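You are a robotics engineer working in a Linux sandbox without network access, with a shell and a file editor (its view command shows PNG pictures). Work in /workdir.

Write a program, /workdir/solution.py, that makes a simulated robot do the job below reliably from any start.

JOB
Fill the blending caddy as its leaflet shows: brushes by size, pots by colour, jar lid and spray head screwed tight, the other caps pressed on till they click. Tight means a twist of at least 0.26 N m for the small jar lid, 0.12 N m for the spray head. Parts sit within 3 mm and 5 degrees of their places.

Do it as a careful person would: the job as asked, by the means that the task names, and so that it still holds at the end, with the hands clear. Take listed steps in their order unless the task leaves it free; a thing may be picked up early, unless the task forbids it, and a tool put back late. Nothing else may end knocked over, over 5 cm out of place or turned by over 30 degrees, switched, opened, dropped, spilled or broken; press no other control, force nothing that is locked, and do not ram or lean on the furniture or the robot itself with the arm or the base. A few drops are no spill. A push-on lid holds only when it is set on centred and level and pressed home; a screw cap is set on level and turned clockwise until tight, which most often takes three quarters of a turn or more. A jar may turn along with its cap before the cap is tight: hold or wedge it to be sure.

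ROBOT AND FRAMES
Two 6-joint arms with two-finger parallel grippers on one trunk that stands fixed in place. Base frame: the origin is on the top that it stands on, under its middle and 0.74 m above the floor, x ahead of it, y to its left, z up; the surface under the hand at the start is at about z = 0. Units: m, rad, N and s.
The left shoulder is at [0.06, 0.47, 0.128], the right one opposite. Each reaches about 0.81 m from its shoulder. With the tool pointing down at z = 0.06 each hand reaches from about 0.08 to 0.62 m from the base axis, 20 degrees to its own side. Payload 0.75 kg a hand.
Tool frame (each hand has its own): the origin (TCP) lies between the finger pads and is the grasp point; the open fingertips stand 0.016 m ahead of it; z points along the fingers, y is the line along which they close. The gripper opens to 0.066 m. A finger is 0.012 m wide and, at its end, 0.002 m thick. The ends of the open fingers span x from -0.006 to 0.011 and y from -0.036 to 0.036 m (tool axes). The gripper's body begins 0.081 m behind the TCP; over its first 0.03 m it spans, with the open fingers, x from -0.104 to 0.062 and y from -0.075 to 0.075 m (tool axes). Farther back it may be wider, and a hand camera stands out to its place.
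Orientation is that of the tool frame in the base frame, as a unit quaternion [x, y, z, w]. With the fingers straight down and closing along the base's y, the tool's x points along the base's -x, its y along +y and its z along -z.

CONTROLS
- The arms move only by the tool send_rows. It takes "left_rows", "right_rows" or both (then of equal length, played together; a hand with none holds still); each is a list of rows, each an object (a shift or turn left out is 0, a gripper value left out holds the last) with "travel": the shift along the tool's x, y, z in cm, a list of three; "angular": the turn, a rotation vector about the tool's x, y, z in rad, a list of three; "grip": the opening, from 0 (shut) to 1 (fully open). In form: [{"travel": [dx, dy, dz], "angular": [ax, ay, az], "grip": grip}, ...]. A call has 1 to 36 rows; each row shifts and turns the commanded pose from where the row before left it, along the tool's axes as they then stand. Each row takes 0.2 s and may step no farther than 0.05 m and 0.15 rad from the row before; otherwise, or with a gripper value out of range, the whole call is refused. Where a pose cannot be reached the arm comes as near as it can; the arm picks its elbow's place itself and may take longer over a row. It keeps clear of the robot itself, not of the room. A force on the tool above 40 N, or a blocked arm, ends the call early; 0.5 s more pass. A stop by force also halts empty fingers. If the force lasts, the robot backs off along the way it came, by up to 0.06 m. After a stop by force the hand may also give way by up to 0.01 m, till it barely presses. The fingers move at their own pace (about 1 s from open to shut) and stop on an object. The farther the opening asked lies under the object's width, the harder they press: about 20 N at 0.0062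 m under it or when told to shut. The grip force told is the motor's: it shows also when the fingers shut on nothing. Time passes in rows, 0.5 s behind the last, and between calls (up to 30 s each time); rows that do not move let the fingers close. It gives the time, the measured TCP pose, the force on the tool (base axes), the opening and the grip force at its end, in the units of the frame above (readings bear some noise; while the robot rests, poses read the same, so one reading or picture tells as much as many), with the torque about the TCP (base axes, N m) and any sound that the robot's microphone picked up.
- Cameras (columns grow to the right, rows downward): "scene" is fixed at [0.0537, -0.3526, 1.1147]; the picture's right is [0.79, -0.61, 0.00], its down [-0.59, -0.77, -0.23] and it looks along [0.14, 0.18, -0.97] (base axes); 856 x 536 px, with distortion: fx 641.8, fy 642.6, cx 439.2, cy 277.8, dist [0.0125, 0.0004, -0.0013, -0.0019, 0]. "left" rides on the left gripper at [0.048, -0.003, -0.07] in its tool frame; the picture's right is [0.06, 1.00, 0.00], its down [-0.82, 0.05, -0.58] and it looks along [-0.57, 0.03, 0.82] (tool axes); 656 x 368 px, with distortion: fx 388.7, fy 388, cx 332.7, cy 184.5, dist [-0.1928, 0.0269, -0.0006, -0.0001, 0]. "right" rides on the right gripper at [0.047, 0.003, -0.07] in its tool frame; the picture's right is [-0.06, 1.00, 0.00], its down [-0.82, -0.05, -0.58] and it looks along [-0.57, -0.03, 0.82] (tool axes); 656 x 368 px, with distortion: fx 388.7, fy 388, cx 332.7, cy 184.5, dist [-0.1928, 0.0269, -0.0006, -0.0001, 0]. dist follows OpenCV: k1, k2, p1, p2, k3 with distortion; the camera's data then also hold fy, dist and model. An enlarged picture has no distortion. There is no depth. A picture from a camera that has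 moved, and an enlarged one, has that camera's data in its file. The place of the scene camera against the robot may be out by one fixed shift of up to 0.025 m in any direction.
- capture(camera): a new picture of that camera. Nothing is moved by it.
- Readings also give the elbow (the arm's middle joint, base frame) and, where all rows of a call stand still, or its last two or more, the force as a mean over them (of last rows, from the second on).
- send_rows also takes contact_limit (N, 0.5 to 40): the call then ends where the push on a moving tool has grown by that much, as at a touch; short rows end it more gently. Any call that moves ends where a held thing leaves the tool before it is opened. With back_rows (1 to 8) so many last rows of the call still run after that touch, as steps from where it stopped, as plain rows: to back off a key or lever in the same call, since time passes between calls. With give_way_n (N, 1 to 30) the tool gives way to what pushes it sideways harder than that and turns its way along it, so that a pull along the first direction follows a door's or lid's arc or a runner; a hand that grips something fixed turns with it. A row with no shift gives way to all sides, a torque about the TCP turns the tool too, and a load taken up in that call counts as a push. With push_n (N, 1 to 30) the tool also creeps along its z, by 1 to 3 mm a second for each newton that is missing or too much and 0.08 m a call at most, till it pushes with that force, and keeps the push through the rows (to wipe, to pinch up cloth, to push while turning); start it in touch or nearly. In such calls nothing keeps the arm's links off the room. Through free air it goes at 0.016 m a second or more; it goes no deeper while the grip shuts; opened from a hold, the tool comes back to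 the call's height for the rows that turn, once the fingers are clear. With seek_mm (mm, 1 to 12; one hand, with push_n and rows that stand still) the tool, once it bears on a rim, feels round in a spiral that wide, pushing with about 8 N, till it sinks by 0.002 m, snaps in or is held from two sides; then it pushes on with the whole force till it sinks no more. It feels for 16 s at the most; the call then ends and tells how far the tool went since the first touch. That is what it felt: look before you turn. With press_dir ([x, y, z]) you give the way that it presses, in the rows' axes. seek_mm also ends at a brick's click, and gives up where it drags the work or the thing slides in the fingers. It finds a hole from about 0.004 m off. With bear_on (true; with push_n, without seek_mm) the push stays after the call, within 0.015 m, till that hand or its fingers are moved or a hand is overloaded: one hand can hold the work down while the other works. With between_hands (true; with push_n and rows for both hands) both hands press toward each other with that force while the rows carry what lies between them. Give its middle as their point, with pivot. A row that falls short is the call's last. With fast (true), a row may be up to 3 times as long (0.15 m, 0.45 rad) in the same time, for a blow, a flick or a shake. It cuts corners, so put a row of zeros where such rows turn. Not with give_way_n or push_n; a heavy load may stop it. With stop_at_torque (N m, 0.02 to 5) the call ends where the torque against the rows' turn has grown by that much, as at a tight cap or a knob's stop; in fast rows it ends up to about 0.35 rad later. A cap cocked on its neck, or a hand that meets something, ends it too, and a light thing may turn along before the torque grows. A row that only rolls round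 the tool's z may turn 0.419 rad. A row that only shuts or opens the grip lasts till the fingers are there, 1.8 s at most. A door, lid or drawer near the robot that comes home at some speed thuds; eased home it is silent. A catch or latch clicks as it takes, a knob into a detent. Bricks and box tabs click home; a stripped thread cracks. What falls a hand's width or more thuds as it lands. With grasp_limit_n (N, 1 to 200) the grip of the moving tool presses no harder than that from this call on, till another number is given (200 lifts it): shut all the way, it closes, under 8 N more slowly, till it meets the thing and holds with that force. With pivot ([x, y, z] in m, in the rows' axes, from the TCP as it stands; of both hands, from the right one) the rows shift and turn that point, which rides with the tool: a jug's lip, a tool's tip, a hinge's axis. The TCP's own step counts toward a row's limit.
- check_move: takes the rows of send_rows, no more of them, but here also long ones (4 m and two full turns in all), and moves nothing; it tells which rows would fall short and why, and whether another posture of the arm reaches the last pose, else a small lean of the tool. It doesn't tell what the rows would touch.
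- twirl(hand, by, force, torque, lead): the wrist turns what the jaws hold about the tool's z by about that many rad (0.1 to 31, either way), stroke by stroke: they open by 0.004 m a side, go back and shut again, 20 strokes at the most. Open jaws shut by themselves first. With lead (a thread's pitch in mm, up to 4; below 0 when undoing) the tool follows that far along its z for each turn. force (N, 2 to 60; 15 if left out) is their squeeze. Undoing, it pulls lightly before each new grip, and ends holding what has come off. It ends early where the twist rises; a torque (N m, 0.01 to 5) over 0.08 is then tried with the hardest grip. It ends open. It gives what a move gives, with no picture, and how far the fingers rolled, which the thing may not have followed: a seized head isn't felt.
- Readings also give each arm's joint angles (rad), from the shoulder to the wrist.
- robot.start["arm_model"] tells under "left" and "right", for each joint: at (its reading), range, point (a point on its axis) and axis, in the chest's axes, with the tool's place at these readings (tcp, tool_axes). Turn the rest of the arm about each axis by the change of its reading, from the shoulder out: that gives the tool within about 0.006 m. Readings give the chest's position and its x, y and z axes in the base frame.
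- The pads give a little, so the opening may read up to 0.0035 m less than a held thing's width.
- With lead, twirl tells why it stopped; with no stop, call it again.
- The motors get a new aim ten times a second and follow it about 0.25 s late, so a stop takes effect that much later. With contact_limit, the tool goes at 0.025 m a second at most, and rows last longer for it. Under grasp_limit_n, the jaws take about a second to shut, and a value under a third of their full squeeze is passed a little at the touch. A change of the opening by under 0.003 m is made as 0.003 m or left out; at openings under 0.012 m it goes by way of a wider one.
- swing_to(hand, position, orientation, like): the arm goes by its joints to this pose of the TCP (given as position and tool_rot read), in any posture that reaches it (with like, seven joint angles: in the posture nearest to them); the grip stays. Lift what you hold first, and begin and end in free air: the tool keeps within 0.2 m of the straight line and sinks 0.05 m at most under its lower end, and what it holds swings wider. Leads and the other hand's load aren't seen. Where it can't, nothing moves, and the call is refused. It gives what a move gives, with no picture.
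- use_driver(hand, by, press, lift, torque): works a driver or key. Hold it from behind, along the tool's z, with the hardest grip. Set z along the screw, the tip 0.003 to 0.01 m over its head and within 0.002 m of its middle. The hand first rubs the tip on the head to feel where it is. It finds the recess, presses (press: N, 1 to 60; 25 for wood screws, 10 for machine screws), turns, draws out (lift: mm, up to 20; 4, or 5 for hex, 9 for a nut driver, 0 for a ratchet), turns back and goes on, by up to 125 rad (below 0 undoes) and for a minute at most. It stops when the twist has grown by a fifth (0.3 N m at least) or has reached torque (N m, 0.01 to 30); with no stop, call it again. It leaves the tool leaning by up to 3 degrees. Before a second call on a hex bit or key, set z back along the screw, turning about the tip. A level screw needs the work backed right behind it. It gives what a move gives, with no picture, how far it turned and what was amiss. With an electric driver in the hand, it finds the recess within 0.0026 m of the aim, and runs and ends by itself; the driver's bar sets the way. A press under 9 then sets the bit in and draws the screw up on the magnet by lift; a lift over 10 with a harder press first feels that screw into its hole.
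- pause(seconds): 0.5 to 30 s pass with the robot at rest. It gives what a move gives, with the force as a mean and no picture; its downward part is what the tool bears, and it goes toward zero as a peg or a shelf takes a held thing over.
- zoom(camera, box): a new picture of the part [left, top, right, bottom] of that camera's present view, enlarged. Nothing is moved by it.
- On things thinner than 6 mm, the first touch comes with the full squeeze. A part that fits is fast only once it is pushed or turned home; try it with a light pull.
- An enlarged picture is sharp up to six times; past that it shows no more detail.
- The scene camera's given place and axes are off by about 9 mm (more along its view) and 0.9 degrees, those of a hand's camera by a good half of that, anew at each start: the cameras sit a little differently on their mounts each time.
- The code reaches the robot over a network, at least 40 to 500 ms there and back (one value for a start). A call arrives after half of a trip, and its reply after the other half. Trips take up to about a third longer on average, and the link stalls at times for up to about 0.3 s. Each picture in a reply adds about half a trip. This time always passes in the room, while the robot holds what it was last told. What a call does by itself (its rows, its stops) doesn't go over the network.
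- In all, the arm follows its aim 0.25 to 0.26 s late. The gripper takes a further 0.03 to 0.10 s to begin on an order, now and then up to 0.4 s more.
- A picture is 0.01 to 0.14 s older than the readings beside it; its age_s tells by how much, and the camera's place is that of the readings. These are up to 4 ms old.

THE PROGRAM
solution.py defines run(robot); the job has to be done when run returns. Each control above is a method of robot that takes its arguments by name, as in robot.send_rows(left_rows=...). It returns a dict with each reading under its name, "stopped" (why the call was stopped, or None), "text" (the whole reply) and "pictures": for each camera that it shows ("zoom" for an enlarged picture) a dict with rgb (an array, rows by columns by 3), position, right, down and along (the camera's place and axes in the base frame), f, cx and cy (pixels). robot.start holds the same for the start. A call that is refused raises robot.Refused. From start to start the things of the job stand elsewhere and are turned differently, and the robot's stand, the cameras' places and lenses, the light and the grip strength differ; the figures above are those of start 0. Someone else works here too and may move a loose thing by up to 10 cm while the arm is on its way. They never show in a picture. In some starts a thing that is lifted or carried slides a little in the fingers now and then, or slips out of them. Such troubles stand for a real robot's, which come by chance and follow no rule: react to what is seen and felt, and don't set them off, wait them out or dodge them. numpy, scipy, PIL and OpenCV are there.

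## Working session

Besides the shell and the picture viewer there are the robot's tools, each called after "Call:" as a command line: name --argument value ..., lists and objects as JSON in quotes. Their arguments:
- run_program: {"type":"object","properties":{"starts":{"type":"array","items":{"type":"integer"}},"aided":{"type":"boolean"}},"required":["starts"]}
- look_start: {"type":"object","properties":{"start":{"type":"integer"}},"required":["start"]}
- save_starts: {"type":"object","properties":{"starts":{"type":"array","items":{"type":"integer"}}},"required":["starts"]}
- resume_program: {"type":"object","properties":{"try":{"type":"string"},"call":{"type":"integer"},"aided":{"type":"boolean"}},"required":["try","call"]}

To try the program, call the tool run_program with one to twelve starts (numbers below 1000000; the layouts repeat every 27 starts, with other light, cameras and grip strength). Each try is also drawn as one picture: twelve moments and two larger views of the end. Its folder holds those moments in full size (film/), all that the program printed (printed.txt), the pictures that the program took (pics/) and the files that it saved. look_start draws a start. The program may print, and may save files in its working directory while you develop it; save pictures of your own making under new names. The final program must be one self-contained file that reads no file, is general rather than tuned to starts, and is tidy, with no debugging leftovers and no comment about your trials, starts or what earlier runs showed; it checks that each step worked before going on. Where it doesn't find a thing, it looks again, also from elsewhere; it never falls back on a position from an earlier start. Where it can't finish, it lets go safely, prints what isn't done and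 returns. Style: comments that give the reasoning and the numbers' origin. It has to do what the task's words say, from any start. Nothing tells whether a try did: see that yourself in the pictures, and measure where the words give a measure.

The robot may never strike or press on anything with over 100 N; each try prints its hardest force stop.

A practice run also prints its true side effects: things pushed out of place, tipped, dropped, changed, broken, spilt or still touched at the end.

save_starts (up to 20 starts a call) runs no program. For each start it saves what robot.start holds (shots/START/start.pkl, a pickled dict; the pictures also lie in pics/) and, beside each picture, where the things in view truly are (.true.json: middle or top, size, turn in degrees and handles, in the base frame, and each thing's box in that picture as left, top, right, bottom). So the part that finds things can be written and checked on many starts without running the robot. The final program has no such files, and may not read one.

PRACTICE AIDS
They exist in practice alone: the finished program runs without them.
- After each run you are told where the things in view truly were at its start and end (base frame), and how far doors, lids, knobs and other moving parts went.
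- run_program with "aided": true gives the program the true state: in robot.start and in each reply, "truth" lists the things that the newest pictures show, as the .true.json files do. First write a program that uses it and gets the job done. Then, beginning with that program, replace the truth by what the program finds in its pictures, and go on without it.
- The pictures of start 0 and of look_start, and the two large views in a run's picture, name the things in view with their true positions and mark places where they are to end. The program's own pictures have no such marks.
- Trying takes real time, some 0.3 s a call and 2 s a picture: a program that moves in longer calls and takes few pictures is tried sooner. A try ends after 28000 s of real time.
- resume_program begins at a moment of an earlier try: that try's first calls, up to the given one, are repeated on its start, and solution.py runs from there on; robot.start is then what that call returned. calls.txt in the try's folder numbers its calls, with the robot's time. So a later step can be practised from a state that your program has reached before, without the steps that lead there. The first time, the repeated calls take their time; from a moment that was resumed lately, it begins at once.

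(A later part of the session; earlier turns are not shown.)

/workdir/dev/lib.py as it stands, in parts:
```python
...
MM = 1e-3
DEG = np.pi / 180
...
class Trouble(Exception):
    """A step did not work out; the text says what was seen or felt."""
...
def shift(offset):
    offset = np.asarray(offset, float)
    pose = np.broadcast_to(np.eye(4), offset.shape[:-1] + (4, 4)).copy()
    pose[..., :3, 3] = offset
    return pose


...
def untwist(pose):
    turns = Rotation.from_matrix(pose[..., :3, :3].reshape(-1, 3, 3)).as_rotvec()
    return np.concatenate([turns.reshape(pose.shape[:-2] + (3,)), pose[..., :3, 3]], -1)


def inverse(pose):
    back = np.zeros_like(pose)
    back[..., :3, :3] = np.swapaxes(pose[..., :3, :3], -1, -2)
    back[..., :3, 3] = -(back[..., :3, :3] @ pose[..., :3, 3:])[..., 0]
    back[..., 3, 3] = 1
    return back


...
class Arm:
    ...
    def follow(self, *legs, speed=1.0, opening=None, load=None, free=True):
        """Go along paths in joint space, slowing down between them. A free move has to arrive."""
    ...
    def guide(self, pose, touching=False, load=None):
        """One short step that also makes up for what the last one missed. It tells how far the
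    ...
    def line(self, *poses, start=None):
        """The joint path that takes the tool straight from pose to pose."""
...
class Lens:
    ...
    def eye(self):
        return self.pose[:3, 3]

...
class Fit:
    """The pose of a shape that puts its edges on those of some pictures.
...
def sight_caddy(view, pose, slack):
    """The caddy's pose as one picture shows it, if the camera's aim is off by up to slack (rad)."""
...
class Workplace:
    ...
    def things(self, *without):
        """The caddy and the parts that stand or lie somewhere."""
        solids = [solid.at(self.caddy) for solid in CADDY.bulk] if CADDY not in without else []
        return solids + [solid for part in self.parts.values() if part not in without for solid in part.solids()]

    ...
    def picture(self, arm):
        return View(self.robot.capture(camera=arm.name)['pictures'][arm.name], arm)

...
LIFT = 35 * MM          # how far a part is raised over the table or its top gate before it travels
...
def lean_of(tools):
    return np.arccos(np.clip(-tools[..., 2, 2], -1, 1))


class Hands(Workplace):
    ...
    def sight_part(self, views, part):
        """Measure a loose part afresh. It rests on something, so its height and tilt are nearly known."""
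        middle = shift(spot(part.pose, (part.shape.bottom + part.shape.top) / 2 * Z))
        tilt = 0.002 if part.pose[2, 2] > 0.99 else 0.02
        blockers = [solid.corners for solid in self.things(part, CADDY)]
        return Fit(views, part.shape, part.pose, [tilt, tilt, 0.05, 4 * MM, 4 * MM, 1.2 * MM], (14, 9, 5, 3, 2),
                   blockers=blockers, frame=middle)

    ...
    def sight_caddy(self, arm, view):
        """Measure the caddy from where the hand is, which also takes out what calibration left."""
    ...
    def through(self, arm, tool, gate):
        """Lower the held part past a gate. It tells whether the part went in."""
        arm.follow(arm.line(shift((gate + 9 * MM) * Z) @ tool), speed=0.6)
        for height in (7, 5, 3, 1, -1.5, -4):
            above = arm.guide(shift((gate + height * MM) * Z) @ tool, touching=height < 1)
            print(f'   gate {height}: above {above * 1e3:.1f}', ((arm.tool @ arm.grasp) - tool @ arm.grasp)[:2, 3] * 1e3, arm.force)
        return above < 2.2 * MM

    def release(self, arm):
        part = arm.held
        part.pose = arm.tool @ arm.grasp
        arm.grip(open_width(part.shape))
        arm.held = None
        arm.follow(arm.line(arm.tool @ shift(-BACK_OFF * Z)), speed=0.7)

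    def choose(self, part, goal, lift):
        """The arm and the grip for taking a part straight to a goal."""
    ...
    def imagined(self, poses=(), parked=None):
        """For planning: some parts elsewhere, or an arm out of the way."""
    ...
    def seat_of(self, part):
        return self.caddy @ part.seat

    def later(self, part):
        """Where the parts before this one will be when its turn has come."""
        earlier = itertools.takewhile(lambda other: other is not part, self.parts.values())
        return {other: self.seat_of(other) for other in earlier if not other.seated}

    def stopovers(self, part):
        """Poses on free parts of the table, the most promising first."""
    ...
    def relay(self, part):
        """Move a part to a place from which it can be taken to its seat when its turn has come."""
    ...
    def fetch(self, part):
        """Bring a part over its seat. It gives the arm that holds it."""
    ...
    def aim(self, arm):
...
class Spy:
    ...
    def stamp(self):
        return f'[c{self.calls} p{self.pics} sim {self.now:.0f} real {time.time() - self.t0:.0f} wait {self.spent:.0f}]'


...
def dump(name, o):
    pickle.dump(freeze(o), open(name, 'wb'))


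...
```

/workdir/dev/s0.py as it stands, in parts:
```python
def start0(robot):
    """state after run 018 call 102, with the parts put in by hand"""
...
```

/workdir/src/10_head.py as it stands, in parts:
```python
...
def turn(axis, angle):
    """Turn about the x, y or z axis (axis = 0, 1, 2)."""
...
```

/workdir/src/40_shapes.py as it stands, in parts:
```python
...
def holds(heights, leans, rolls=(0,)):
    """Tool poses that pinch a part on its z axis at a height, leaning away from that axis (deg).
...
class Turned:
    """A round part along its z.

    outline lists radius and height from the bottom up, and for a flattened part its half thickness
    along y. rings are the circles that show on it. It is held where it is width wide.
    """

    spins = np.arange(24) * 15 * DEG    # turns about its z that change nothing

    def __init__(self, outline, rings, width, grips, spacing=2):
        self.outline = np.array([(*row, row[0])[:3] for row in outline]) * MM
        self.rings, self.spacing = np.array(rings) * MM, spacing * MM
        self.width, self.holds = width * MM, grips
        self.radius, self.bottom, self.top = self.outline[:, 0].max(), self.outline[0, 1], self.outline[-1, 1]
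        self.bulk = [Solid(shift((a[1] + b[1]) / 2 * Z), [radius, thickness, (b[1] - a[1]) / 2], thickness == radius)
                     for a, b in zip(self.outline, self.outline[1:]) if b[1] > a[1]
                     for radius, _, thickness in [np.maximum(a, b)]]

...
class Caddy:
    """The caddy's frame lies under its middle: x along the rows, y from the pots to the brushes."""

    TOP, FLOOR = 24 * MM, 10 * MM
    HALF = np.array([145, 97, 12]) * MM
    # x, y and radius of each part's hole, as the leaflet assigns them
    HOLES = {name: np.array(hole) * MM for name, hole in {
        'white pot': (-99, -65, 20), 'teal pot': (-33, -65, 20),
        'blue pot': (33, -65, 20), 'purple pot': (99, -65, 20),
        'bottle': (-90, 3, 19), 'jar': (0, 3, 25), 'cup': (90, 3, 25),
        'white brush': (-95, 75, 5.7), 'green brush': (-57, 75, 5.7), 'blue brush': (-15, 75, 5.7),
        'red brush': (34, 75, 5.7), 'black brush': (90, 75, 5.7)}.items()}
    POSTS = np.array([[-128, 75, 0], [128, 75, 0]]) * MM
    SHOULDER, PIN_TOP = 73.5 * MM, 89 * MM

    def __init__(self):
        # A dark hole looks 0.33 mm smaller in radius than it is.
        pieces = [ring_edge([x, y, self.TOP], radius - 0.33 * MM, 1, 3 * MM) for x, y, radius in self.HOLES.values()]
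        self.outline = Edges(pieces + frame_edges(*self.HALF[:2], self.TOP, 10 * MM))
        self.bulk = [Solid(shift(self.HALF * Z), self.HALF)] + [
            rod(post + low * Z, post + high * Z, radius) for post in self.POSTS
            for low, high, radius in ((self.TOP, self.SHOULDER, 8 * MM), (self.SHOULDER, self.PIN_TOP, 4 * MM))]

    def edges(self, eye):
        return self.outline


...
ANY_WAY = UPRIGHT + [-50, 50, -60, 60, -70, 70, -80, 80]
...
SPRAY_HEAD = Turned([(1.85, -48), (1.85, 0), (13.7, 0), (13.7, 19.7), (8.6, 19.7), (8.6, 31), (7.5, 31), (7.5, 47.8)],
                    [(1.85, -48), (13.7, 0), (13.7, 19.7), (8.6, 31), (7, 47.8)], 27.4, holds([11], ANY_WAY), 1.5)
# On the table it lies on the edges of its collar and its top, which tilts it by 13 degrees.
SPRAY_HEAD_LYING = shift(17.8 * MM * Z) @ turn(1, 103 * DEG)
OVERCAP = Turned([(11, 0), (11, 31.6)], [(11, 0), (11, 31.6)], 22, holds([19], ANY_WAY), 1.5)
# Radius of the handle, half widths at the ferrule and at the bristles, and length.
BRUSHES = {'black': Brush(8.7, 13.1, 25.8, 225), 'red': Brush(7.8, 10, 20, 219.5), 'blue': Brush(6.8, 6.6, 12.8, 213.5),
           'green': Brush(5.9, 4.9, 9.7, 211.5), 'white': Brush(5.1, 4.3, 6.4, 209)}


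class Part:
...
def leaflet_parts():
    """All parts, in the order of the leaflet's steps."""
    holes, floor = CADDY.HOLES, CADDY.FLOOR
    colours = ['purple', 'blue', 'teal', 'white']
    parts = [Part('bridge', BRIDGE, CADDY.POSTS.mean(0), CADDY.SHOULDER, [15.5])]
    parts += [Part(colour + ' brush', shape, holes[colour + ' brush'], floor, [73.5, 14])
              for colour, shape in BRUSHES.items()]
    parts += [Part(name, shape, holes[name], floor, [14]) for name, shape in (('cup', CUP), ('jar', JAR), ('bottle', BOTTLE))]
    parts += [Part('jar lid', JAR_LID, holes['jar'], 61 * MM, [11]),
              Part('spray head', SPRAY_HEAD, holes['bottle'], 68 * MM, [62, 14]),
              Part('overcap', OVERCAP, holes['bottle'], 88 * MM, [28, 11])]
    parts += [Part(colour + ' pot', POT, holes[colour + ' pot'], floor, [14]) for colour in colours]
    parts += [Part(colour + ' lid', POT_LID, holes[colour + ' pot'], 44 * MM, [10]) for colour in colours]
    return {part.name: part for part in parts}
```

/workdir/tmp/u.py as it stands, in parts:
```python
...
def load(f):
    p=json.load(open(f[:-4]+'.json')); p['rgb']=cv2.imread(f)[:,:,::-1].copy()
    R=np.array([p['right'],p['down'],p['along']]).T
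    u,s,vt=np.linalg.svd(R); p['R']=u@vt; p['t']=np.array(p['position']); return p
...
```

```bash
cd /workdir && cat src/80_hands.py dev/harness.py dev/s0.py dev/e5.py dev/t_fake.py build.py
```

```text
# ------------------------------------------------------------------------------------------------
# Taking a part and putting it in its place
# ------------------------------------------------------------------------------------------------

BACK_OFF = 55 * MM      # from here the hand camera shows a part whole, between the open fingers
LIFT = 35 * MM          # how far a part is raised over the table or its top gate before it travels
GAP = 7 * MM            # between each open finger and the part


def open_width(shape):
    return min(shape.width + 2 * GAP, FULL_OPENING)


def lean_of(tools):
    return np.arccos(np.clip(-tools[..., 2, 2], -1, 1))


class Hands(Workplace):

    def access(self, arm, part, tools, lift):
        """How good it is to take or leave a part at each tool pose (under 0: impossible), and the
        postures there: backed off along the fingers, at the part, and raised."""
        stations = np.stack([tools @ shift(-BACK_OFF * Z), tools @ shift(-BACK_OFF / 2 * Z), tools,
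                             shift(lift / 2 * Z) @ tools, shift(lift * Z) @ tools], -3)
        angles = arm.angles_for(stations)
        angles[~(abs(np.diff(angles, axis=-2)).max((-2, -1)) < 0.45)] = np.nan
        space = Space(arm, self.obstacles(arm, part), open_width(part.shape))
        room = space.room(angles, floor=False).min(-1)
        merit = (2 + np.minimum(room / 0.012, 1) + np.minimum(room / 0.004, 1) + 0.5 * arm.ease(angles).min(-1)
                 - 0.5 * lean_of(tools) ** 2)
        return np.where(room > MM, merit, -9), angles[..., ::2, :]

    def plan_move(self, arm, part, goal, lift):
        """The best tool pose to take a part at, such that the same hold can put it at the goal."""
        grips = turn(2, part.shape.spins) @ part.shape.holds[:, None]
        take, here = self.access(arm, part, part.pose @ grips, LIFT)
        leave, there = self.access(arm, part, goal @ grips, lift)
        # A hold is worth more if the camera sees the part's lower end in it.
        arm.lens.pose = arm.mount
        rows = arm.lens.pixels(spot(inverse(part.shape.holds), part.shape.bottom * Z))[0][:, 1]
        seen = abs(rows / arm.lens.size[1] - 0.5) < 0.45
        merit = (take[:, :, None] + leave[:, None] + 1.5 * seen[:, None, None] - 0.3 * span(here[:, :, None, 0], arm.angles)
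                 - 0.8 * span(here[:, :, None, 2], there[:, None, :, 2]))
        merit = np.where((take[:, :, None] > 0) & (leave[:, None] > 0), merit, 0)
        for index in np.argsort(-merit, None)[:3]:
            hold, first, second = np.unravel_index(index, merit.shape)
            if merit[hold, first, second] <= 0:
                break
            space = self.space(arm, part=part, grasp=inverse(grips[hold, first]))
            try:
                space.route(here[hold, first, 2], there[hold, second, 2])
                return merit[hold, first, second], grips[hold, first]
            except Trouble:
                continue
        return 0, None

    def sight_part(self, views, part):
        """Measure a loose part afresh. It rests on something, so its height and tilt are nearly known."""
        middle = shift(spot(part.pose, (part.shape.bottom + part.shape.top) / 2 * Z))
        tilt = 0.002 if part.pose[2, 2] > 0.99 else 0.02
        blockers = [solid.corners for solid in self.things(part, CADDY)]
        return Fit(views, part.shape, part.pose, [tilt, tilt, 0.05, 4 * MM, 4 * MM, 1.2 * MM], (14, 9, 5, 3, 2),
                   blockers=blockers, frame=middle)

    def pick(self, arm, part, grip):
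        """Take a part with the tool at this pose in the part's frame, and raise it."""
        shape = part.shape
        self.go(arm, arm.angles_for(part.pose @ grip @ shift(-BACK_OFF * Z)), open_width(shape))
        fit = self.sight_part([self.picture(arm)], part)
        self.log('pick', part, fit, part.pose)
        part.pose = fit.pose
        tool = part.pose @ grip
        arm.follow(arm.line(tool @ shift(-0.03 * Z), tool @ shift(-6 * MM * Z)), speed=0.7)
        for back in (3, 0):
            arm.guide(tool @ shift(-back * MM * Z))
        arm.grip(0)
        print('   closed', arm.opening, (inverse(tool) @ arm.tool)[:3, 3] * 1e3)
        if not shape.width - 5 * MM < arm.opening < shape.width + 2 * MM:
            raise Trouble(f'the fingers closed to {arm.opening / MM:.0f} mm on the {part.name}')
        # The fingers push the part to their middle.
        grasp = inverse(arm.tool) @ part.pose
        arm.held, arm.grasp = part, shift(-spot(grasp @ grip, PAD) * Y) @ grasp
        part.pose, part.seated = None, False
        arm.follow(arm.line(shift(LIFT * Z) @ arm.tool), speed=0.6)

    def sight_held(self, arm, view):
        """Measure how a part sits in the fingers. It may have slid or swung, but not toward a finger."""
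        fit = Fit([view], arm.held.shape, view.tool @ arm.grasp, [0.02, 0.06, 0.02, 2 * MM, 0.4 * MM, 2 * MM],
                  (16, 10, 6, 3, 2), frame=view.tool @ shift(PAD))
        self.log('held', arm.held, fit, view.tool @ arm.grasp)
        arm.grasp = inverse(view.tool) @ fit.pose

    def sight_caddy(self, arm, view):
        """Measure the caddy from where the hand is, which also takes out what calibration left."""
        solids = self.things(CADDY) + ([solid.at(view.tool @ arm.grasp) for solid in arm.held.shape.bulk] if arm.held else [])
        fit = Fit([view], CADDY, self.caddy, [1e-4, 1e-4, 0.004, 1.2 * MM, 1.2 * MM, 0.4 * MM], (6, 4, 3, 2),
                  blockers=[solid.corners for solid in solids], frame=shift(view.tool[:3, 3] * [1, 1, 0]))
        self.log('caddy', CADDY, fit, self.caddy)
        for part in self.parts.values():
            if part.seated:
                part.pose = fit.pose @ inverse(self.caddy) @ part.pose
        self.caddy = fit.pose

    def tool_for(self, arm, goal):
        """The tool pose, nearest to the present one, at which the held part is at the goal."""
        shape, now = arm.held.shape, arm.tool @ arm.grasp
        if len(shape.spins) > 2:
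            goal = shift(goal[:3, 3] - now[:3, 3]) @ about(now[:3, 3], swing(now[:3, 2], goal[:3, 2])) @ now
        else:
            goals = goal @ turn(2, shape.spins)
            goal = goals[np.argmax(goals[:, :3, 0] @ now[:3, 0])]
        return goal @ inverse(arm.grasp)

    def carry(self, arm, goal, lift):
        """Bring the held part to a height over its goal."""
        part = arm.held
        merit, angles = self.access(arm, part, goal @ turn(2, part.shape.spins) @ inverse(arm.grasp), lift)
        if merit.max() < 0:
            raise Trouble(f'the {part.name} cannot be put down as it is held')
        self.go(arm, angles[np.nanargmax(merit - 0.8 * span(angles[:, 2], arm.angles)), 2])

    def through(self, arm, tool, gate):
        """Lower the held part past a gate. It tells whether the part went in."""
        arm.follow(arm.line(shift((gate + 9 * MM) * Z) @ tool), speed=0.6)
        for height in (7, 5, 3, 1, -1.5, -4):
            above = arm.guide(shift((gate + height * MM) * Z) @ tool, touching=height < 1)
            print(f'   gate {height}: above {above * 1e3:.1f}', ((arm.tool @ arm.grasp) - tool @ arm.grasp)[:2, 3] * 1e3, arm.force)
        return above < 2.2 * MM

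    def release(self, arm):
        part = arm.held
        part.pose = arm.tool @ arm.grasp
        arm.grip(open_width(part.shape))
        arm.held = None
        arm.follow(arm.line(arm.tool @ shift(-BACK_OFF * Z)), speed=0.7)

    def choose(self, part, goal, lift):
        """The arm and the grip for taking a part straight to a goal."""
        for arm in (self.right, self.left):
            with self.imagined(parked=self.other(arm)):
                _, grip = self.plan_move(arm, part, goal, lift)
            if grip is not None:
                return arm, grip
        return None, None

    @contextlib.contextmanager
    def imagined(self, poses=(), parked=None):
        """For planning: some parts elsewhere, or an arm out of the way."""
        poses = dict(poses)
        before = {part: part.pose for part in poses}, parked and parked.readings
        for part, pose in poses.items():
            part.pose = pose
        if parked:
            parked.readings = self.parking(parked) - parked.offsets
        try:
            yield
        finally:
            for part, pose in before[0].items():
                part.pose = pose
            if parked:
                parked.readings = before[1]

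    def seat_of(self, part):
        return self.caddy @ part.seat

    def later(self, part):
        """Where the parts before this one will be when its turn has come."""
        earlier = itertools.takewhile(lambda other: other is not part, self.parts.values())
        return {other: self.seat_of(other) for other in earlier if not other.seated}

    def stopovers(self, part):
        """Poses on free parts of the table, the most promising first."""
        with self.imagined(self.later(part)):
            solids = self.furniture() + self.clutter + self.things(part)
        solids += self.things(part)
        places = grid(np.arange(0.04, 0.56, 0.01), np.arange(-0.5, 0.2, 0.01), [0])
        free = np.min([solid.distance(places + 0.01 * Z) for solid in solids], 0) - part.shape.radius
        tall = np.min([solid.distance(places + 0.15 * Z) for solid in solids], 0)
        reach = [length(places - arm.shoulder[:3, 3]) for arm in self.arms]
        nearer = np.argmin([length(part.pose[:3, 3] - arm.shoulder[:3, 3]) for arm in self.arms])
        merit = (np.minimum(free, 0.05) + 0.3 * np.minimum(tall, 0.16) - 0.2 * np.maximum(reach[1] - 0.5, 0)
                 - 0.2 * np.maximum(reach[nearer] - 0.52, 0) - np.maximum(0.27 - reach[1], 0))
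        merit[free < (0.045 if part.shape is SPRAY_HEAD else 0.012)] = -9
        for _ in range(8):
            best = merit.argmax()
            if merit[best] > -9:
                merit[length(places - places[best]) < 0.04] = -9
                if part.shape is SPRAY_HEAD:
                    yield from shift(places[best]) @ turn(2, np.arange(8) * 3 * np.pi / 4) @ SPRAY_HEAD_LYING
                else:
                    yield shift(places[best])

    def relay(self, part):
        """Move a part to a place from which it can be taken to its seat when its turn has come."""
        for stop in self.stopovers(part):
            with self.imagined({**self.later(part), part: stop}):
                onward, _ = self.choose(part, self.seat_of(part), part.gates[0] + LIFT)
            arm, grip = self.choose(part, stop, LIFT) if onward else (None, None)
            if arm:
                break
        else:
            raise Trouble(f'no way to bring the {part.name} within reach')
        print('relay', part.name, arm.name, stop[:3, 3])
        self.park(self.other(arm))
        self.pick(arm, part, grip)
        self.carry(arm, stop, LIFT)
        self.sight_held(arm, self.picture(arm))
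        tool = self.tool_for(arm, stop)
        arm.follow(arm.line(shift(7 * MM * Z) @ tool), speed=0.6)
        for height in (4, 1.5, -1, -3):
            above = arm.guide(shift(height * MM * Z) @ tool, touching=height < 1)
            print('   table', height, round(above * 1e3, 1))
            if above > 1.5 * MM:
                break
        self.release(arm)

    def fetch(self, part):
        """Bring a part over its seat. It gives the arm that holds it."""
        lift = part.gates[0] + LIFT
        arm, grip = self.choose(part, self.seat_of(part), lift)
        if arm is None:
            self.relay(part)
            arm, grip = self.choose(part, self.seat_of(part), lift)
        print('fetch', part.name, arm.name, 'lean', round(lean_of(grip) / DEG) * -np.sign(grip[2, 0]))
        self.park(self.other(arm))
        self.pick(arm, part, grip)
        self.carry(arm, self.seat_of(part), lift)
        return arm

    def aim(self, arm):
        view = self.picture(arm)
        self.sight_held(arm, view)
        self.sight_caddy(arm, view)
        return self.tool_for(arm, self.seat_of(arm.held))


# ---- development harness (not part of the final program) ----
import pickle, time, traceback, os, zlib
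np.set_printoptions(precision=4, suppress=True, linewidth=180)


class Spy:
    def __init__(self, robot, calls=0):
        self.robot, self.calls, self.start, self.Refused = robot, calls, robot.start, robot.Refused
        self.t0, self.spent, self.now, self.last, self.pics = time.time(), 0, 0, robot.start, 0

    def __getattr__(self, name):
        def call(**kw):
            self.calls += 1
            t = time.time()
            r = getattr(self.robot, name)(**kw)
            self.spent += time.time() - t
            self.now = r.get('time', self.now); self.last = r
            self.pics += name in ('capture', 'zoom')
            return r
        return call

    def stamp(self):
        return f'[c{self.calls} p{self.pics} sim {self.now:.0f} real {time.time() - self.t0:.0f} wait {self.spent:.0f}]'


SHAPES = BRUSHES
LOGN = [0]
def overlay(v, shape, pose, im=None, col=(0, 255, 0)):
    if im is None: im = (np.clip(v.smooth(.5) / 215, 0, 1) ** .75 * 255).astype(np.uint8)
    e = shape.edges(spot(inverse(pose), v.eye)); px, _, vis = e.seen_from(v, pose)
    for p in px[vis]: cv2.circle(im, tuple(np.rint(p * 8).astype(int)), 6, col, -1, cv2.LINE_AA, 3)
    return im
def _log(self, tag, part, fit, before):
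    shape = getattr(part, 'shape', part); name = getattr(part, 'name', '')
    d = fit.pose @ inverse(before); c = (fit.pose - before)[:3, 3] * 1e3
    print(f'  [{LOGN[0]}] {tag} {name}: {fit.count}/{len(fit.hits)} moved {c.round(1)} turned {(untwist(d)[:3] / DEG).round(1)}')
    for k, v in enumerate(fit.views):
        im = overlay(v, shape, fit.pose, overlay(v, shape, before, col=(255, 0, 0)))
        cv2.imwrite(f'log{LOGN[0]:03d}_{k}_{tag}.jpg', im[:, :, ::-1])
    LOGN[0] += 1
Workplace.log = _log
_fit_init = Fit.__init__
def _fit(self, views, *a, **k):
    _fit_init(self, views, *a, **k); self.views = views
Fit.__init__ = _fit


def freeze(o, memo=None):
    """Plain-data copy of the program's objects."""
    memo = {} if memo is None else memo
    if id(o) in memo: return memo[id(o)][0]
    if isinstance(o, Spy): return {'__class': 'robot'}
    if type(o).__module__ == Spy.__module__:
        for k, v in list(globals().items()) + [(('SHAPES', k), v) for k, v in globals().get('SHAPES', {}).items()]:
            if v is o: return {'__class': 'global', 'name': k}
        d = {'__class': type(o).__name__}; memo[id(o)] = d, o
        for k, v in vars(o).items():
            if k == 'fingers': continue
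            d[k] = {'__class': 'png', 'data': cv2.imencode('.png', v)[1].tobytes()} if k == 'rgb' else freeze(v, memo)
        return d
    if isinstance(o, dict): return {k: freeze(v, memo) for k, v in o.items()}
    if isinstance(o, (list, tuple)): return type(o)(freeze(v, memo) for v in o)
    return o


def thaw(d, robot=None, memo=None, top=True):
    memo = {} if memo is None else memo
    def go(d):
        if id(d) in memo: return memo[id(d)]
        if isinstance(d, dict) and '__class' in d:
            c = d['__class']
            if c == 'robot': return robot
            if c == 'png': return cv2.imdecode(np.frombuffer(d['data'], np.uint8), 1)
            if c == 'global': return SHAPES[d['name'][1]] if isinstance(d['name'], tuple) else globals()[d['name']]
            o = object.__new__(globals()[c if c not in ('Workplace', 'Hands') else 'Job' if 'Job' in globals() else 'Hands']); memo[id(d)] = o
            for k, v in d.items():
                if k not in ('__class', 'eye'): setattr(o, k, go(v))
            return o
        if isinstance(d, dict): return {k: go(v) for k, v in d.items()}
        if isinstance(d, (list, tuple)): return type(d)(go(v) for v in d)
        return d
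    o = go(d)
    for v in memo.values():
        if isinstance(v, View):
            pose = v.pose
            if not getattr(v, 'keep', False): v.place()
    return o


def dump(name, o):
    pickle.dump(freeze(o), open(name, 'wb'))


def undump(name, robot=None):
    return thaw(pickle.load(open(name, 'rb')), robot)


def start0(robot):
    """state after run 018 call 102, with the parts put in by hand"""
    d = undump('/workdir/runs/018_start0/w.pkl', robot); w = d['w']; V = w.views
    for a, v in ((w.left, V[0]), (w.right, V[-1])): a.lens = Lens(dict(rgb=v.rgb, f=v.focal[0], fy=v.focal[1], cx=v.centre[0], cy=v.centre[1], dist=v.dist, position=X, right=X, down=Y, along=Z))
    w.caddy = w.caddy @ shift([0, .0006, 0]); w.parts = P = leaflet_parts(); w.wall = -.665
    w.leaflet = 1; w.clutter = [box(shift([.4537, -.0705, 0]), [-.024, -.024, 0], [.024, .024, .056]), box(shift([0.505, 0, 0]) @ turn(1, 38 * DEG), [0, -0.62, 0], [0.2, -0.17, 0.31]),
                                box(np.eye(4), [.2, .21, 0], [.37, .5, .03])]
    T = {t['name']: np.array(t['centre']) * [1, 1, 0] + [-.001, .002, 0] for t in d['truth']}
    for c in 'white teal blue purple'.split(): P[c + ' pot'].pose = shift(T[c + ' paint pot'])
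    for c in 'white teal'.split(): P[c + ' lid'].pose = shift(T[c + ' pot lid'])
    P['blue lid'].pose = shift(V[5].on_level(np.array([170, 166]) / .75, .011)[0] * [1, 1, 0])
    P['purple lid'].pose = shift(V[4].on_level(np.array([210, 66]) / .75, .011)[0] * [1, 1, 0])
    for n, t in (('cup', 'rinse cup'), ('jar', 'small retarder jar'), ('bottle', 'small mist bottle'), ('bridge', 'brush bridge')): P[n].pose = shift(T[t])
    P['jar lid'].pose = shift([.46, .132, 0])
    P['spray head'].pose = shift([0.3674, -0.1266, 0.0428]) @ swing(Z, np.array([-0.9293, -0.2892, -0.2298]))
    P['overcap'].pose = shift([0.4428, -0.15, 0.0105]) @ swing(Z, np.array([0.5058, -0.8625, 0]))
    for c, s in BRUSHES.items():
        P[c + ' brush'].pose = shift(T[c + ' blending brush'] + .0195 * Z) @ turn(2, -2 * DEG) @ turn(1, np.pi / 2 + .026) @ turn(2, np.pi / 2) @ shift(-(s.top / 2 + .001) * Z)
    return w
def run(robot):
    robot = Spy(robot); w = start0(robot); P = w.parts
    try:
        part = P['teal pot']; arm = w.fetch(part); tool = w.aim(arm)
        print(w.through(arm, tool, part.gates[0]))
        arm.follow(arm.line(shift(3 * MM * Z) @ tool), speed=.5)
        for h in (1, -1, -3): print(h, arm.guide(shift(h * MM * Z) @ tool, True) * 1e3, arm.force)
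        w.release(arm); part.seated = True
        v = w.picture(arm); w.sight_caddy(arm, v); f = w.sight_part([v], part); w.log('check', part, f, w.seat_of(part))
        print(robot.stamp())
        part = P['teal lid']; arm = w.fetch(part); tool = w.aim(arm)
        print(w.through(arm, tool, part.gates[0]))
        for h in (4, 2, 0, -2, -4, -6, -8, -10):
            print(h, arm.guide(shift(h * MM * Z) @ tool, True) * 1e3, arm.force, [l for l in arm.text.split('\n') if not l.startswith(('left', 'right', 'chest', 'time'))])
        arm.guide(arm.tool, False)
        w.release(arm)
        v = w.picture(arm); w.sight_caddy(arm, v); f = w.sight_part([v], part); w.log('check', part, f, w.seat_of(part))
    except Exception: traceback.print_exc()
    print(robot.stamp()); dump('w.pkl', w)
import sys; sys.path.insert(0,'/workdir/dev')
from lib import *
class Fake:
    class Refused(Exception): pass
    def __init__(s,n): s.start=pickle.load(open(f'/workdir/shots/{n}/start.pkl','rb'))
if __name__=='__main__':
  for n in (0,7,9,12):
    w=Workplace(Fake(n))
    for a in w.arms:
        v=View(w.robot.start['pictures'][a.name],a)
        print(a.name,a.readings,a.tool[:3,3]-w.robot.start[a.name+'_position'],untwist(a.stated_mount),w.space(a).room(a.angles))
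        t=time.time(); sc,p=search_caddy(v); print(sc,p[:3,3],heading(p[:3,0])/DEG,time.time()-t)
        t=time.time(); f=sight_caddy(v,p,.144); print(f and (f.count,f.share,untwist(f.pose)),time.time()-t)
        im=v.rgb.copy(); im[v.fingers>0,0]=160; cv2.imwrite(f'/workdir/tmp/f_{n}_{a.name}.png',im[:,:,::-1])
    t=time.time(); an,ti=w.viewpoints(w.right,[.3,-.62,0],[.3,.36],[0,12,24,36,48],0); print(len(an),ti.min(),time.time()-t)
    t=time.time(); legs=w.space(w.right).route(w.right.angles,an[0]); print([len(l) for l in legs],time.time()-t, [len(w.right.timed(l,1)) for l in legs])
"""build.py [dev/exp.py]  -> solution.py (with harness if an experiment is given); always writes dev/lib.py"""
import sys,glob
body=''.join(open(f).read() for f in sorted(glob.glob('/workdir/src/*.py')))
h=open('/workdir/dev/harness.py').read()
open('/workdir/dev/lib.py','w').write(body+'\n\n'+h)
if len(sys.argv)>1:
    if sys.argv[1]=='final': open('/workdir/solution.py','w').write(body.rstrip()+'\n')
    else: open('/workdir/solution.py','w').write(body+'\n\n'+h+''.join(open(f).read() for f in sys.argv[1:]))
```

View /workdir/start0/pics/000_scene.png

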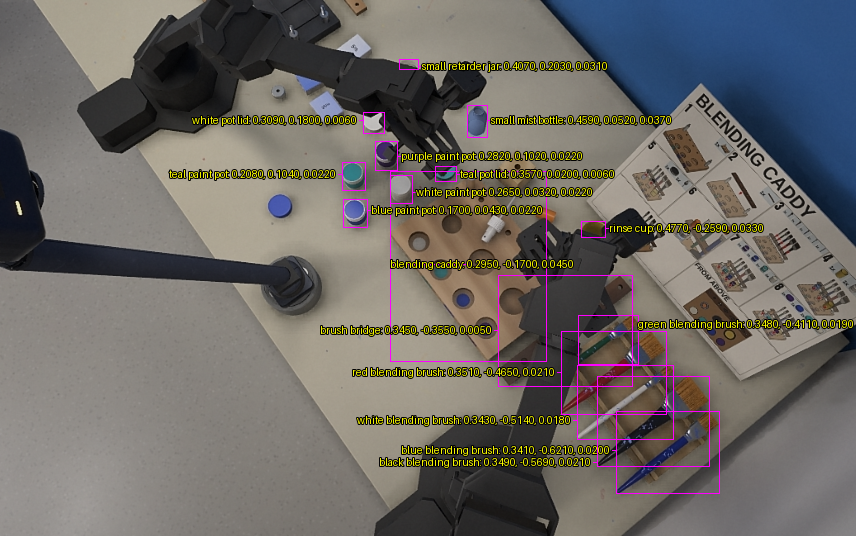

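```bash
cd /workdir && ls runs runs/023_start0 && cat runs/023_start0/printed.txt && cat tmp/mont.py && ls shots/0 shots/0/pics && python3 -c "
import json
d=json.load(open('shots/0/pics/000_scene.true.json'))
print(json.dumps(d)[:3000])"
```

```text
runs:
002_start1
004_start4
005_start4
006_start4
007_start6
007_start7
008_start2
008_start25
009_start10
010_start3
010_start8
011_start0
011_start12
012_start12
013_start12
014_start12
015_start12
016_start12
017_start0
018_start0
019_start0
020_start0
021_start0
022_start0
023_start0

runs/023_start0:
calls.txt
film
film.png
log000_0_pick.jpg
log001_0_held.jpg
log002_0_caddy.jpg
log003_0_caddy.jpg
log004_0_check.jpg
log005_0_pick.jpg
log006_0_held.jpg
log007_0_caddy.jpg
log008_0_caddy.jpg
log009_0_check.jpg
pics
printed.txt
solution.py
w.pkl
fetch teal pot right lean 20.0
  [0] pick teal pot: 194/205 moved [-0.1  0.2 -0.9] turned [0.  0.1 0. ]
   closed 0.0365 [-1.4102 -0.2589 -0.3821]
  [1] held teal pot: 131/161 moved [ 0.4 -0.   0.3] turned [ 0.   0.1 -0.1]
  [2] caddy : 68/76 moved [ 0.5  0.  -0.1] turned [ 0. -0. -0.]
   gate 7: above -1.5 [ 0.6945 -0.2561] [ 4.2  9.2 -2.8]
   gate 5: above 0.0 [0.7351 0.2798] [ 3.6  8.3 -0.6]
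   gate 3: above 1.1 [0.0324 0.9974] [0.7 1.1 2.9]
   gate 1: above 0.1 [ 0.0797 -0.594 ] [ 0.1 -0.5  1.6]
   gate -1.5: above 0.4 [-0.0125  0.0516] [-0.8 -5.2  1.4]
   gate -4: above 0.4 [-0.2044  0.0666] [0.3 0.7 3.1]
True
1 0.3612031716851011 [ 0.4 -0.3  3.5]
-1 2.253943325048094 [-1.   0.4  8.9]
-3 4.236462465784935 [-0.6  0.3  9.8]
  [3] caddy : 184/216 moved [ 0.4 -0.2  0.3] turned [ 0. -0.  0.]
  [4] check teal pot: 173/206 moved [-0.8  1.1  1.1] turned [  0.1   0.  -29.7]
[c24 p3 sim 279 real 20 wait 19]
fetch teal lid right lean -10.0
  [5] pick teal lid: 69/70 moved [ 0.1  0.4 -2. ] turned [ 0. -0. -0.]
   closed 0.042 [ 0.6811  1.9551 -0.0369]
  [6] held teal lid: 57/71 moved [1.4 0.4 0.5] turned [ 0.8 -4.  -0. ]
  [7] caddy : 181/203 moved [-0.8  0.5  0. ] turned [0.  0.  0.1]
   gate 7: above -0.9 [-0.5576  0.3132] [-0.3 -0.6  2.4]
   gate 5: above -0.0 [0.3512 0.6638] [ 5.4  8.8 -1.2]
   gate 3: above 0.0 [-0.1049  0.1884] [2.7 3.3 1. ]
   gate 1: above 0.3 [-0.2973  1.6805] [-0.8  0.4  2.5]
   gate -1.5: above 0.2 [-0.7853  0.3826] [-0.7  2.1  4. ]
   gate -4: above 0.2 [-0.1538 -0.0239] [-0.9  0.6  3.8]
True
4 -0.39076051984981985 [2.4 4.1 3.6] []
2 1.4007044095774301 [-0.2 -0.9  3.8] []
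0 2.8838688212997345 [0.6 0.8 7.3] []
-2 4.588562797132212 [-0.9 -0.9  9.8] []
-4 5.693159079686455 [ 0.6  1.1 12.3] ['heard: snap']
-6 7.499266656833627 [-1.9 -2.2 14. ] []
-8 9.490022175111337 [-1.  -2.  16.7] []
-10 11.206460405332567 [-4.6 -6.2 18.5] []
  [8] caddy : 239/254 moved [-0.   0.1 -0.1] turned [ 0.  0. -0.]
  [9] check teal lid: 67/67 moved [0.2 0.4 1.8] turned [ -0.1  -0.2 179.7]
[c52 p6 sim 321 real 46 wait 44]
import sys,cv2,numpy as np
def mont(files,out,cols=2,w=None):
    ims=[cv2.imread(f) if isinstance(f,str) else f for f in files]
    if w: ims=[cv2.resize(i,(w,int(i.shape[0]*w/i.shape[1])),interpolation=cv2.INTER_AREA if w<i.shape[1] else cv2.INTER_CUBIC) for i in ims]
    H=max(i.shape[0] for i in ims);W=max(i.shape[1] for i in ims)
    rows=(len(ims)+cols-1)//cols
    a=np.zeros((rows*H,cols*W,3),np.uint8)
    for k,i in enumerate(ims):
        i=i.copy()
        if isinstance(files[k],str): cv2.putText(i,files[k].split('/')[-1][:-4],(3,14),0,0.5,(0,255,255),1)
        a[k//cols*H:k//cols*H+i.shape[0],k%cols*W:k%cols*W+i.shape[1]]=i
    cv2.imwrite(out,a)
if __name__=='__main__':
    mont(sys.argv[4:],sys.argv[1],int(sys.argv[2]),int(sys.argv[3]) or None)
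shots/0:
pics
start.pkl

shots/0/pics:
000_left.json
000_left.png
000_left.true.json
000_right.json
000_right.png
000_right.true.json
000_scene.json
000_scene.png
000_scene.true.json
{"time_s": 0.0, "things": [{"name": "blending caddy", "centre": [0.295, -0.17, 0.045], "size": [0.29, 0.194, 0.089], "yaw": -90.0, "tilt": 0, "foot_top_z": [0.0, 0.089], "box": [390, 171, 546, 361]}, {"name": "white paint pot", "centre": [0.265, 0.032, 0.022], "size": [0.038, 0.038, 0.044], "yaw": -83.0, "tilt": 0, "foot_top_z": [0.0, 0.044], "box": [390, 175, 412, 203]}, {"name": "teal paint pot", "centre": [0.208, 0.104, 0.022], "size": [0.038, 0.038, 0.044], "yaw": -146.0, "tilt": 0, "foot_top_z": [0.0, 0.044], "box": [342, 162, 365, 190]}, {"name": "blue paint pot", "centre": [0.17, 0.043, 0.022], "size": [0.038, 0.038, 0.044], "yaw": -89.0, "tilt": 0, "foot_top_z": [0.0, 0.044], "box": [343, 199, 367, 227]}, {"name": "purple paint pot", "centre": [0.282, 0.102, 0.022], "size": [0.038, 0.038, 0.044], "yaw": -91.0, "tilt": 0, "foot_top_z": [0.0, 0.044], "box": [375, 141, 397, 170]}, {"name": "small mist bottle", "centre": [0.459, 0.052, 0.037], "size": [0.036, 0.036, 0.074], "yaw": -173.0, "tilt": 0, "foot_top_z": [0.0, 0.074], "box": [467, 105, 487, 137]}, {"name": "small retarder jar", "centre": [0.407, 0.203, 0.031], "size": [0.048, 0.048, 0.062], "yaw": -96.0, "tilt": 0, "foot_top_z": [0.0, 0.062], "box": [399, 59, 418, 69]}, {"name": "rinse cup", "centre": [0.477, -0.259, 0.033], "size": [0.056, 0.056, 0.066], "yaw": -83.0, "tilt": 0, "foot_top_z": [0.0, 0.066], "box": [581, 221, 605, 237]}, {"name": "brush bridge", "centre": [0.345, -0.355, 0.005], "size": [0.284, 0.034, 0.01], "yaw": 0.0, "tilt": 0, "foot_top_z": [0.0, 0.01], "box": [498, 275, 632, 386]}, {"name": "white blending brush",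 "centre": [0.343, -0.514, 0.018], "size": [0.013, 0.01, 0.207], "yaw": 88.0, "tilt": 91, "foot_top_z": [0.012, 0.025], "box": [577, 365, 673, 439]}, {"name": "green blending brush", "centre": [0.348, -0.411, 0.019], "size": [0.019, 0.012, 0.21], "yaw": 88.0, "tilt": 91, "foot_top_z": [0.011, 0.027], "box": [578, 315, 638, 364]}, {"name": "blue blending brush", "centre": [0.341, -0.621, 0.02], "size": [0.026, 0.014, 0.213], "yaw": 88.0, "tilt": 92, "foot_top_z": [0.01, 0.03], "box": [616, 411, 719, 493]}, {"name": "red blending brush", "centre": [0.351, -0.465, 0.021], "size": [0.04, 0.015, 0.219], "yaw": 88.0, "tilt": 92, "foot_top_z": [0.009, 0.032], "box": [561, 331, 666, 414]}, {"name": "black blending brush", "centre": [0.349, -0.569, 0.021], "size": [0.052, 0.017, 0.224], "yaw": 88.0, "tilt": 92, "foot_top_z": [0.009, 0.034], "box": [597, 376, 709, 466]}, {"name": "white pot lid", "centre": [0.309, 0.18, 0.006], "size": [0.043, 0.043, 0.012], "yaw": -82.0, "tilt": 0, "foot_top_z": [0.0, 0.012], "box": [363, 112, 384, 133]}, {"name": "teal pot lid", "centre": [0.357, 0.02, 0.006], "size": [0.043, 0.043, 0.012], "yaw": -90.0, "tilt": 0, "foot_top_z": [0.0, 0.012], "box": [435, 166, 456, 181]}]}
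```

```bash
cd /workdir && cat > dev/e6.py <<'EOF'
def extra(arm): return [l for l in arm.text.split('\n') if not l.startswith(('left', 'right', 'chest', 'time'))]

def lower(w, arm):
    part = arm.held
    for gate in part.gates:
        for attempt in range(3):
            tool = w.aim(arm)
            if w.through(arm, tool, gate): break
            print('BLOCKED'); arm.follow(arm.line(shift(0.02 * Z) @ arm.tool), speed=.5)
        else: raise Trouble('blocked')
        if gate != part.gates[-1]:
            nxt = part.gates[list(part.gates).index(gate) + 1]
            arm.follow(arm.line(shift((nxt + 10 * MM) * Z) @ tool), speed=.4, free=False)
    return tool

def settle(w, arm, tool, first=5):
    arm.follow(arm.line(shift(first * MM * Z) @ tool), speed=.4, free=False)
    for h in range(first - 2, -14, -2):
        above = arm.guide(shift(h * MM * Z) @ tool, True)
        print('   settle', h, round(above * 1e3, 1), arm.force, extra(arm))
        if above > 2 * MM: break
    print('   rests at', round((arm.tool @ arm.grasp)[2, 3] * 1e3, 1))

def check(w, arm, part):
    v = w.picture(arm); w.sight_caddy(arm, v)
    f = Fit([v], part.shape, part.pose, [.03, .03, .05, .002, .002, .002], (10, 6, 3, 2), blockers=[s.corners for s in w.things(part)])
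    w.log('check', part, f, part.pose); print('   vs seat', untwist(inverse(w.seat_of(part)) @ f.pose) * np.r_[[1 / DEG] * 3, [1e3] * 3])

def save(w, robot):
    dump(f'w{robot.calls}.pkl', w); print('SAVED', robot.stamp())

def simple(w, robot, name):
    part = w.parts[name]; arm = w.fetch(part); tool = lower(w, arm); settle(w, arm, tool)
    w.release(arm); part.seated = True; check(w, arm, part); save(w, robot)
EOF
cat > dev/e7.py <<'EOF'
def run(robot):
    robot = Spy(robot, 102); w = start0(robot); P = w.parts
    try:
        for n in ('spray head', 'overcap'):
            w.relay(P[n]); a = w.right; f = w.sight_part([w.picture(a)], P[n]); w.log('left', P[n], f, P[n].pose); P[n].pose = f.pose; save(w, robot)
        simple(w, robot, 'bridge')
        simple(w, robot, 'black brush')
    except Exception: traceback.print_exc()
    save(w, robot)
EOF
python3 build.py dev/s0.py dev/e6.py dev/e7.py && cat tmp/p1.py && cat > tmp/p2.py <<'EOF'
import sys; sys.path.insert(0,'/workdir/dev')
from lib import *
exec(open('/workdir/dev/s0.py').read())
w=start0(None); P=w.parts
for n,p in P.items():
    t=time.time()
    with w.imagined(w.later(p)):
        arm,grip=w.choose(p,w.seat_of(p),p.gates[0]+LIFT)
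    print(n,arm and (arm.name, round(lean_of(grip)/DEG)*-np.sign(grip[2,0])), round(time.time()-t,1))
for n in ('spray head','overcap'):
    part=P[n]
    for stop in w.stopovers(part):
        t=time.time()
        with w.imagined({**w.later(part), part: stop}):
            onward, g = w.choose(part, w.seat_of(part), part.gates[0] + LIFT)
        arm, grip = w.choose(part, stop, LIFT) if onward else (None, None)
        print(n,stop[:3,3],stop[:3,2],onward and onward.name,arm and arm.name,round(time.time()-t,1))
        if arm: break
EOF
python3 tmp/p2.py
```

```text
import sys; sys.path.insert(0,'/workdir/dev')
from t_fake import *
exec(open('/workdir/dev/s0.py').read())
w=start0(None)
for p in w.parts.values():
    goal=w.caddy@p.seat
    for a in w.arms[::-1]:
        t=time.time(); m,g=w.plan_move(a,p,goal,p.gates[0]+LIFT)
        print(p.name,a.name,round(m,2),None if g is None else (round(lean_of(g)/DEG),np.sign(g[2,0]),round(lean_of(p.pose@g)/DEG),a.angles_for(p.pose@g).round(2)),round(time.time()-t,1))
        if g is not None: break
    p.pose=goal
bridge ('right', np.float64(15.0)) 0.2
black brush ('right', np.float64(-75.0)) 0.2
red brush ('right', np.float64(-75.0)) 0.5
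blue brush ('right', np.float64(-75.0)) 0.5
green brush ('right', np.float64(-55.0)) 0.7
white brush ('right', np.float64(-55.0)) 0.6
cup ('right', np.float64(-10.0)) 1.4
jar ('left', np.float64(-40.0)) 1.5
bottle ('right', np.float64(-30.0)) 1.1
jar lid None 0.6
spray head None 1.7
overcap None 1.1
purple pot ('right', np.float64(20.0)) 0.7
blue pot ('right', np.float64(0.0)) 0.6
teal pot ('right', np.float64(20.0)) 0.6
white pot ('right', np.float64(10.0)) 0.8
purple lid ('right', np.float64(30.0)) 0.7
blue lid ('right', np.float64(20.0)) 0.3
teal lid ('right', np.float64(30.0)) 1.0
white lid ('left', np.float64(-20.0)) 0.6
spray head [ 0.04   -0.22    0.0178] [ 0.9744  0.     -0.225 ] right right 1.5
overcap [ 0.04 -0.22  0.  ] [0. 0. 1.] right None 1.3
overcap [ 0.04 -0.18  0.  ] [0. 0. 1.] right None 1.4
overcap [ 0.08 -0.22  0.  ] [0. 0. 1.] right None 1.4
overcap [ 0.08 -0.18  0.  ] [0. 0. 1.] right None 1.4
overcap [ 0.11 -0.14  0.  ] [0. 0. 1.] right None 1.5
overcap [ 0.12 -0.18  0.  ] [0. 0. 1.] right None 1.6
overcap [ 0.12 -0.22  0.  ] [0. 0. 1.] right None 1.6
overcap [ 0.13 -0.1   0.  ] [0. 0. 1.] right None 1.8
```

```bash
cd /workdir && python3 - <<'EOF'
import re
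s=open('src/40_shapes.py').read()
s=s.replace("""    spins = np.arange(24) * 15 * DEG    # turns about its z that change nothing
""","""    spins = np.arange(24) * 15 * DEG    # turns about its z that change nothing
    rests = np.eye(4)[None]             # the poses in which it can be left on the table
""")
s=s.replace("""# On the table it lies on the edges of its collar and its top, which tilts it by 13 degrees.
SPRAY_HEAD_LYING = shift(17.8 * MM * Z) @ turn(1, 103 * DEG)
OVERCAP = Turned([(11, 0), (11, 31.6)], [(11, 0), (11, 31.6)], 22, holds([19], ANY_WAY), 1.5)
""","""OVERCAP = Turned([(11, 0), (11, 31.6)], [(11, 0), (11, 31.6)], 22, holds([19], ANY_WAY), 1.5)
# The spray head lies on the edges of its collar and its top, which tilts it by 13 degrees.
COMPASS = turn(2, np.arange(8) * 135 * DEG)
SPRAY_HEAD.rests = COMPASS @ shift(17.8 * MM * Z) @ turn(1, 103 * DEG)
OVERCAP.rests = np.vstack([OVERCAP.rests, COMPASS @ shift([-16 * MM, 0, 11 * MM]) @ turn(1, 90 * DEG)])
""")
s=s.replace("""holes['jar'], 61 * MM, [11]),""","""holes['jar'], 61 * MM, [11]),""")
s=s.replace("POT_LID, holes[colour + ' pot'], 44 * MM, [10])","POT_LID, holes[colour + ' pot'], 46 * MM, [9])")
s=s.replace("TOP, FLOOR = 24 * MM, 10 * MM","TOP, FLOOR = 24 * MM, 11 * MM")
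s=s.replace("floor, [73.5, 14])","floor, [72.5, 13])").replace("floor, [14])","floor, [13])")
open('src/40_shapes.py','w').write(s)
s=open('src/80_hands.py').read()
s=s.replace("""                if part.shape is SPRAY_HEAD:
                    yield from shift(places[best]) @ turn(2, np.arange(8) * 3 * np.pi / 4) @ SPRAY_HEAD_LYING
                else:
                    yield shift(places[best])
""","""                yield from shift(places[best]) @ part.shape.rests
""")
open('src/80_hands.py','w').write(s)
EOF
python3 build.py dev/s0.py dev/e6.py dev/e7.py && python3 tmp/p2.py | tail -8
```

```text
white pot ('right', np.float64(10.0)) 0.9
purple lid ('right', np.float64(30.0)) 0.7
blue lid ('right', np.float64(20.0)) 0.3
teal lid ('right', np.float64(30.0)) 1.1
white lid ('left', np.float64(-20.0)) 0.6
spray head [ 0.04   -0.22    0.0178] [ 0.9744  0.     -0.225 ] right right 1.6
overcap [ 0.04 -0.22  0.  ] [0. 0. 1.] right None 1.5
overcap [ 0.024 -0.22   0.011] [1. 0. 0.] right right 1.9
```

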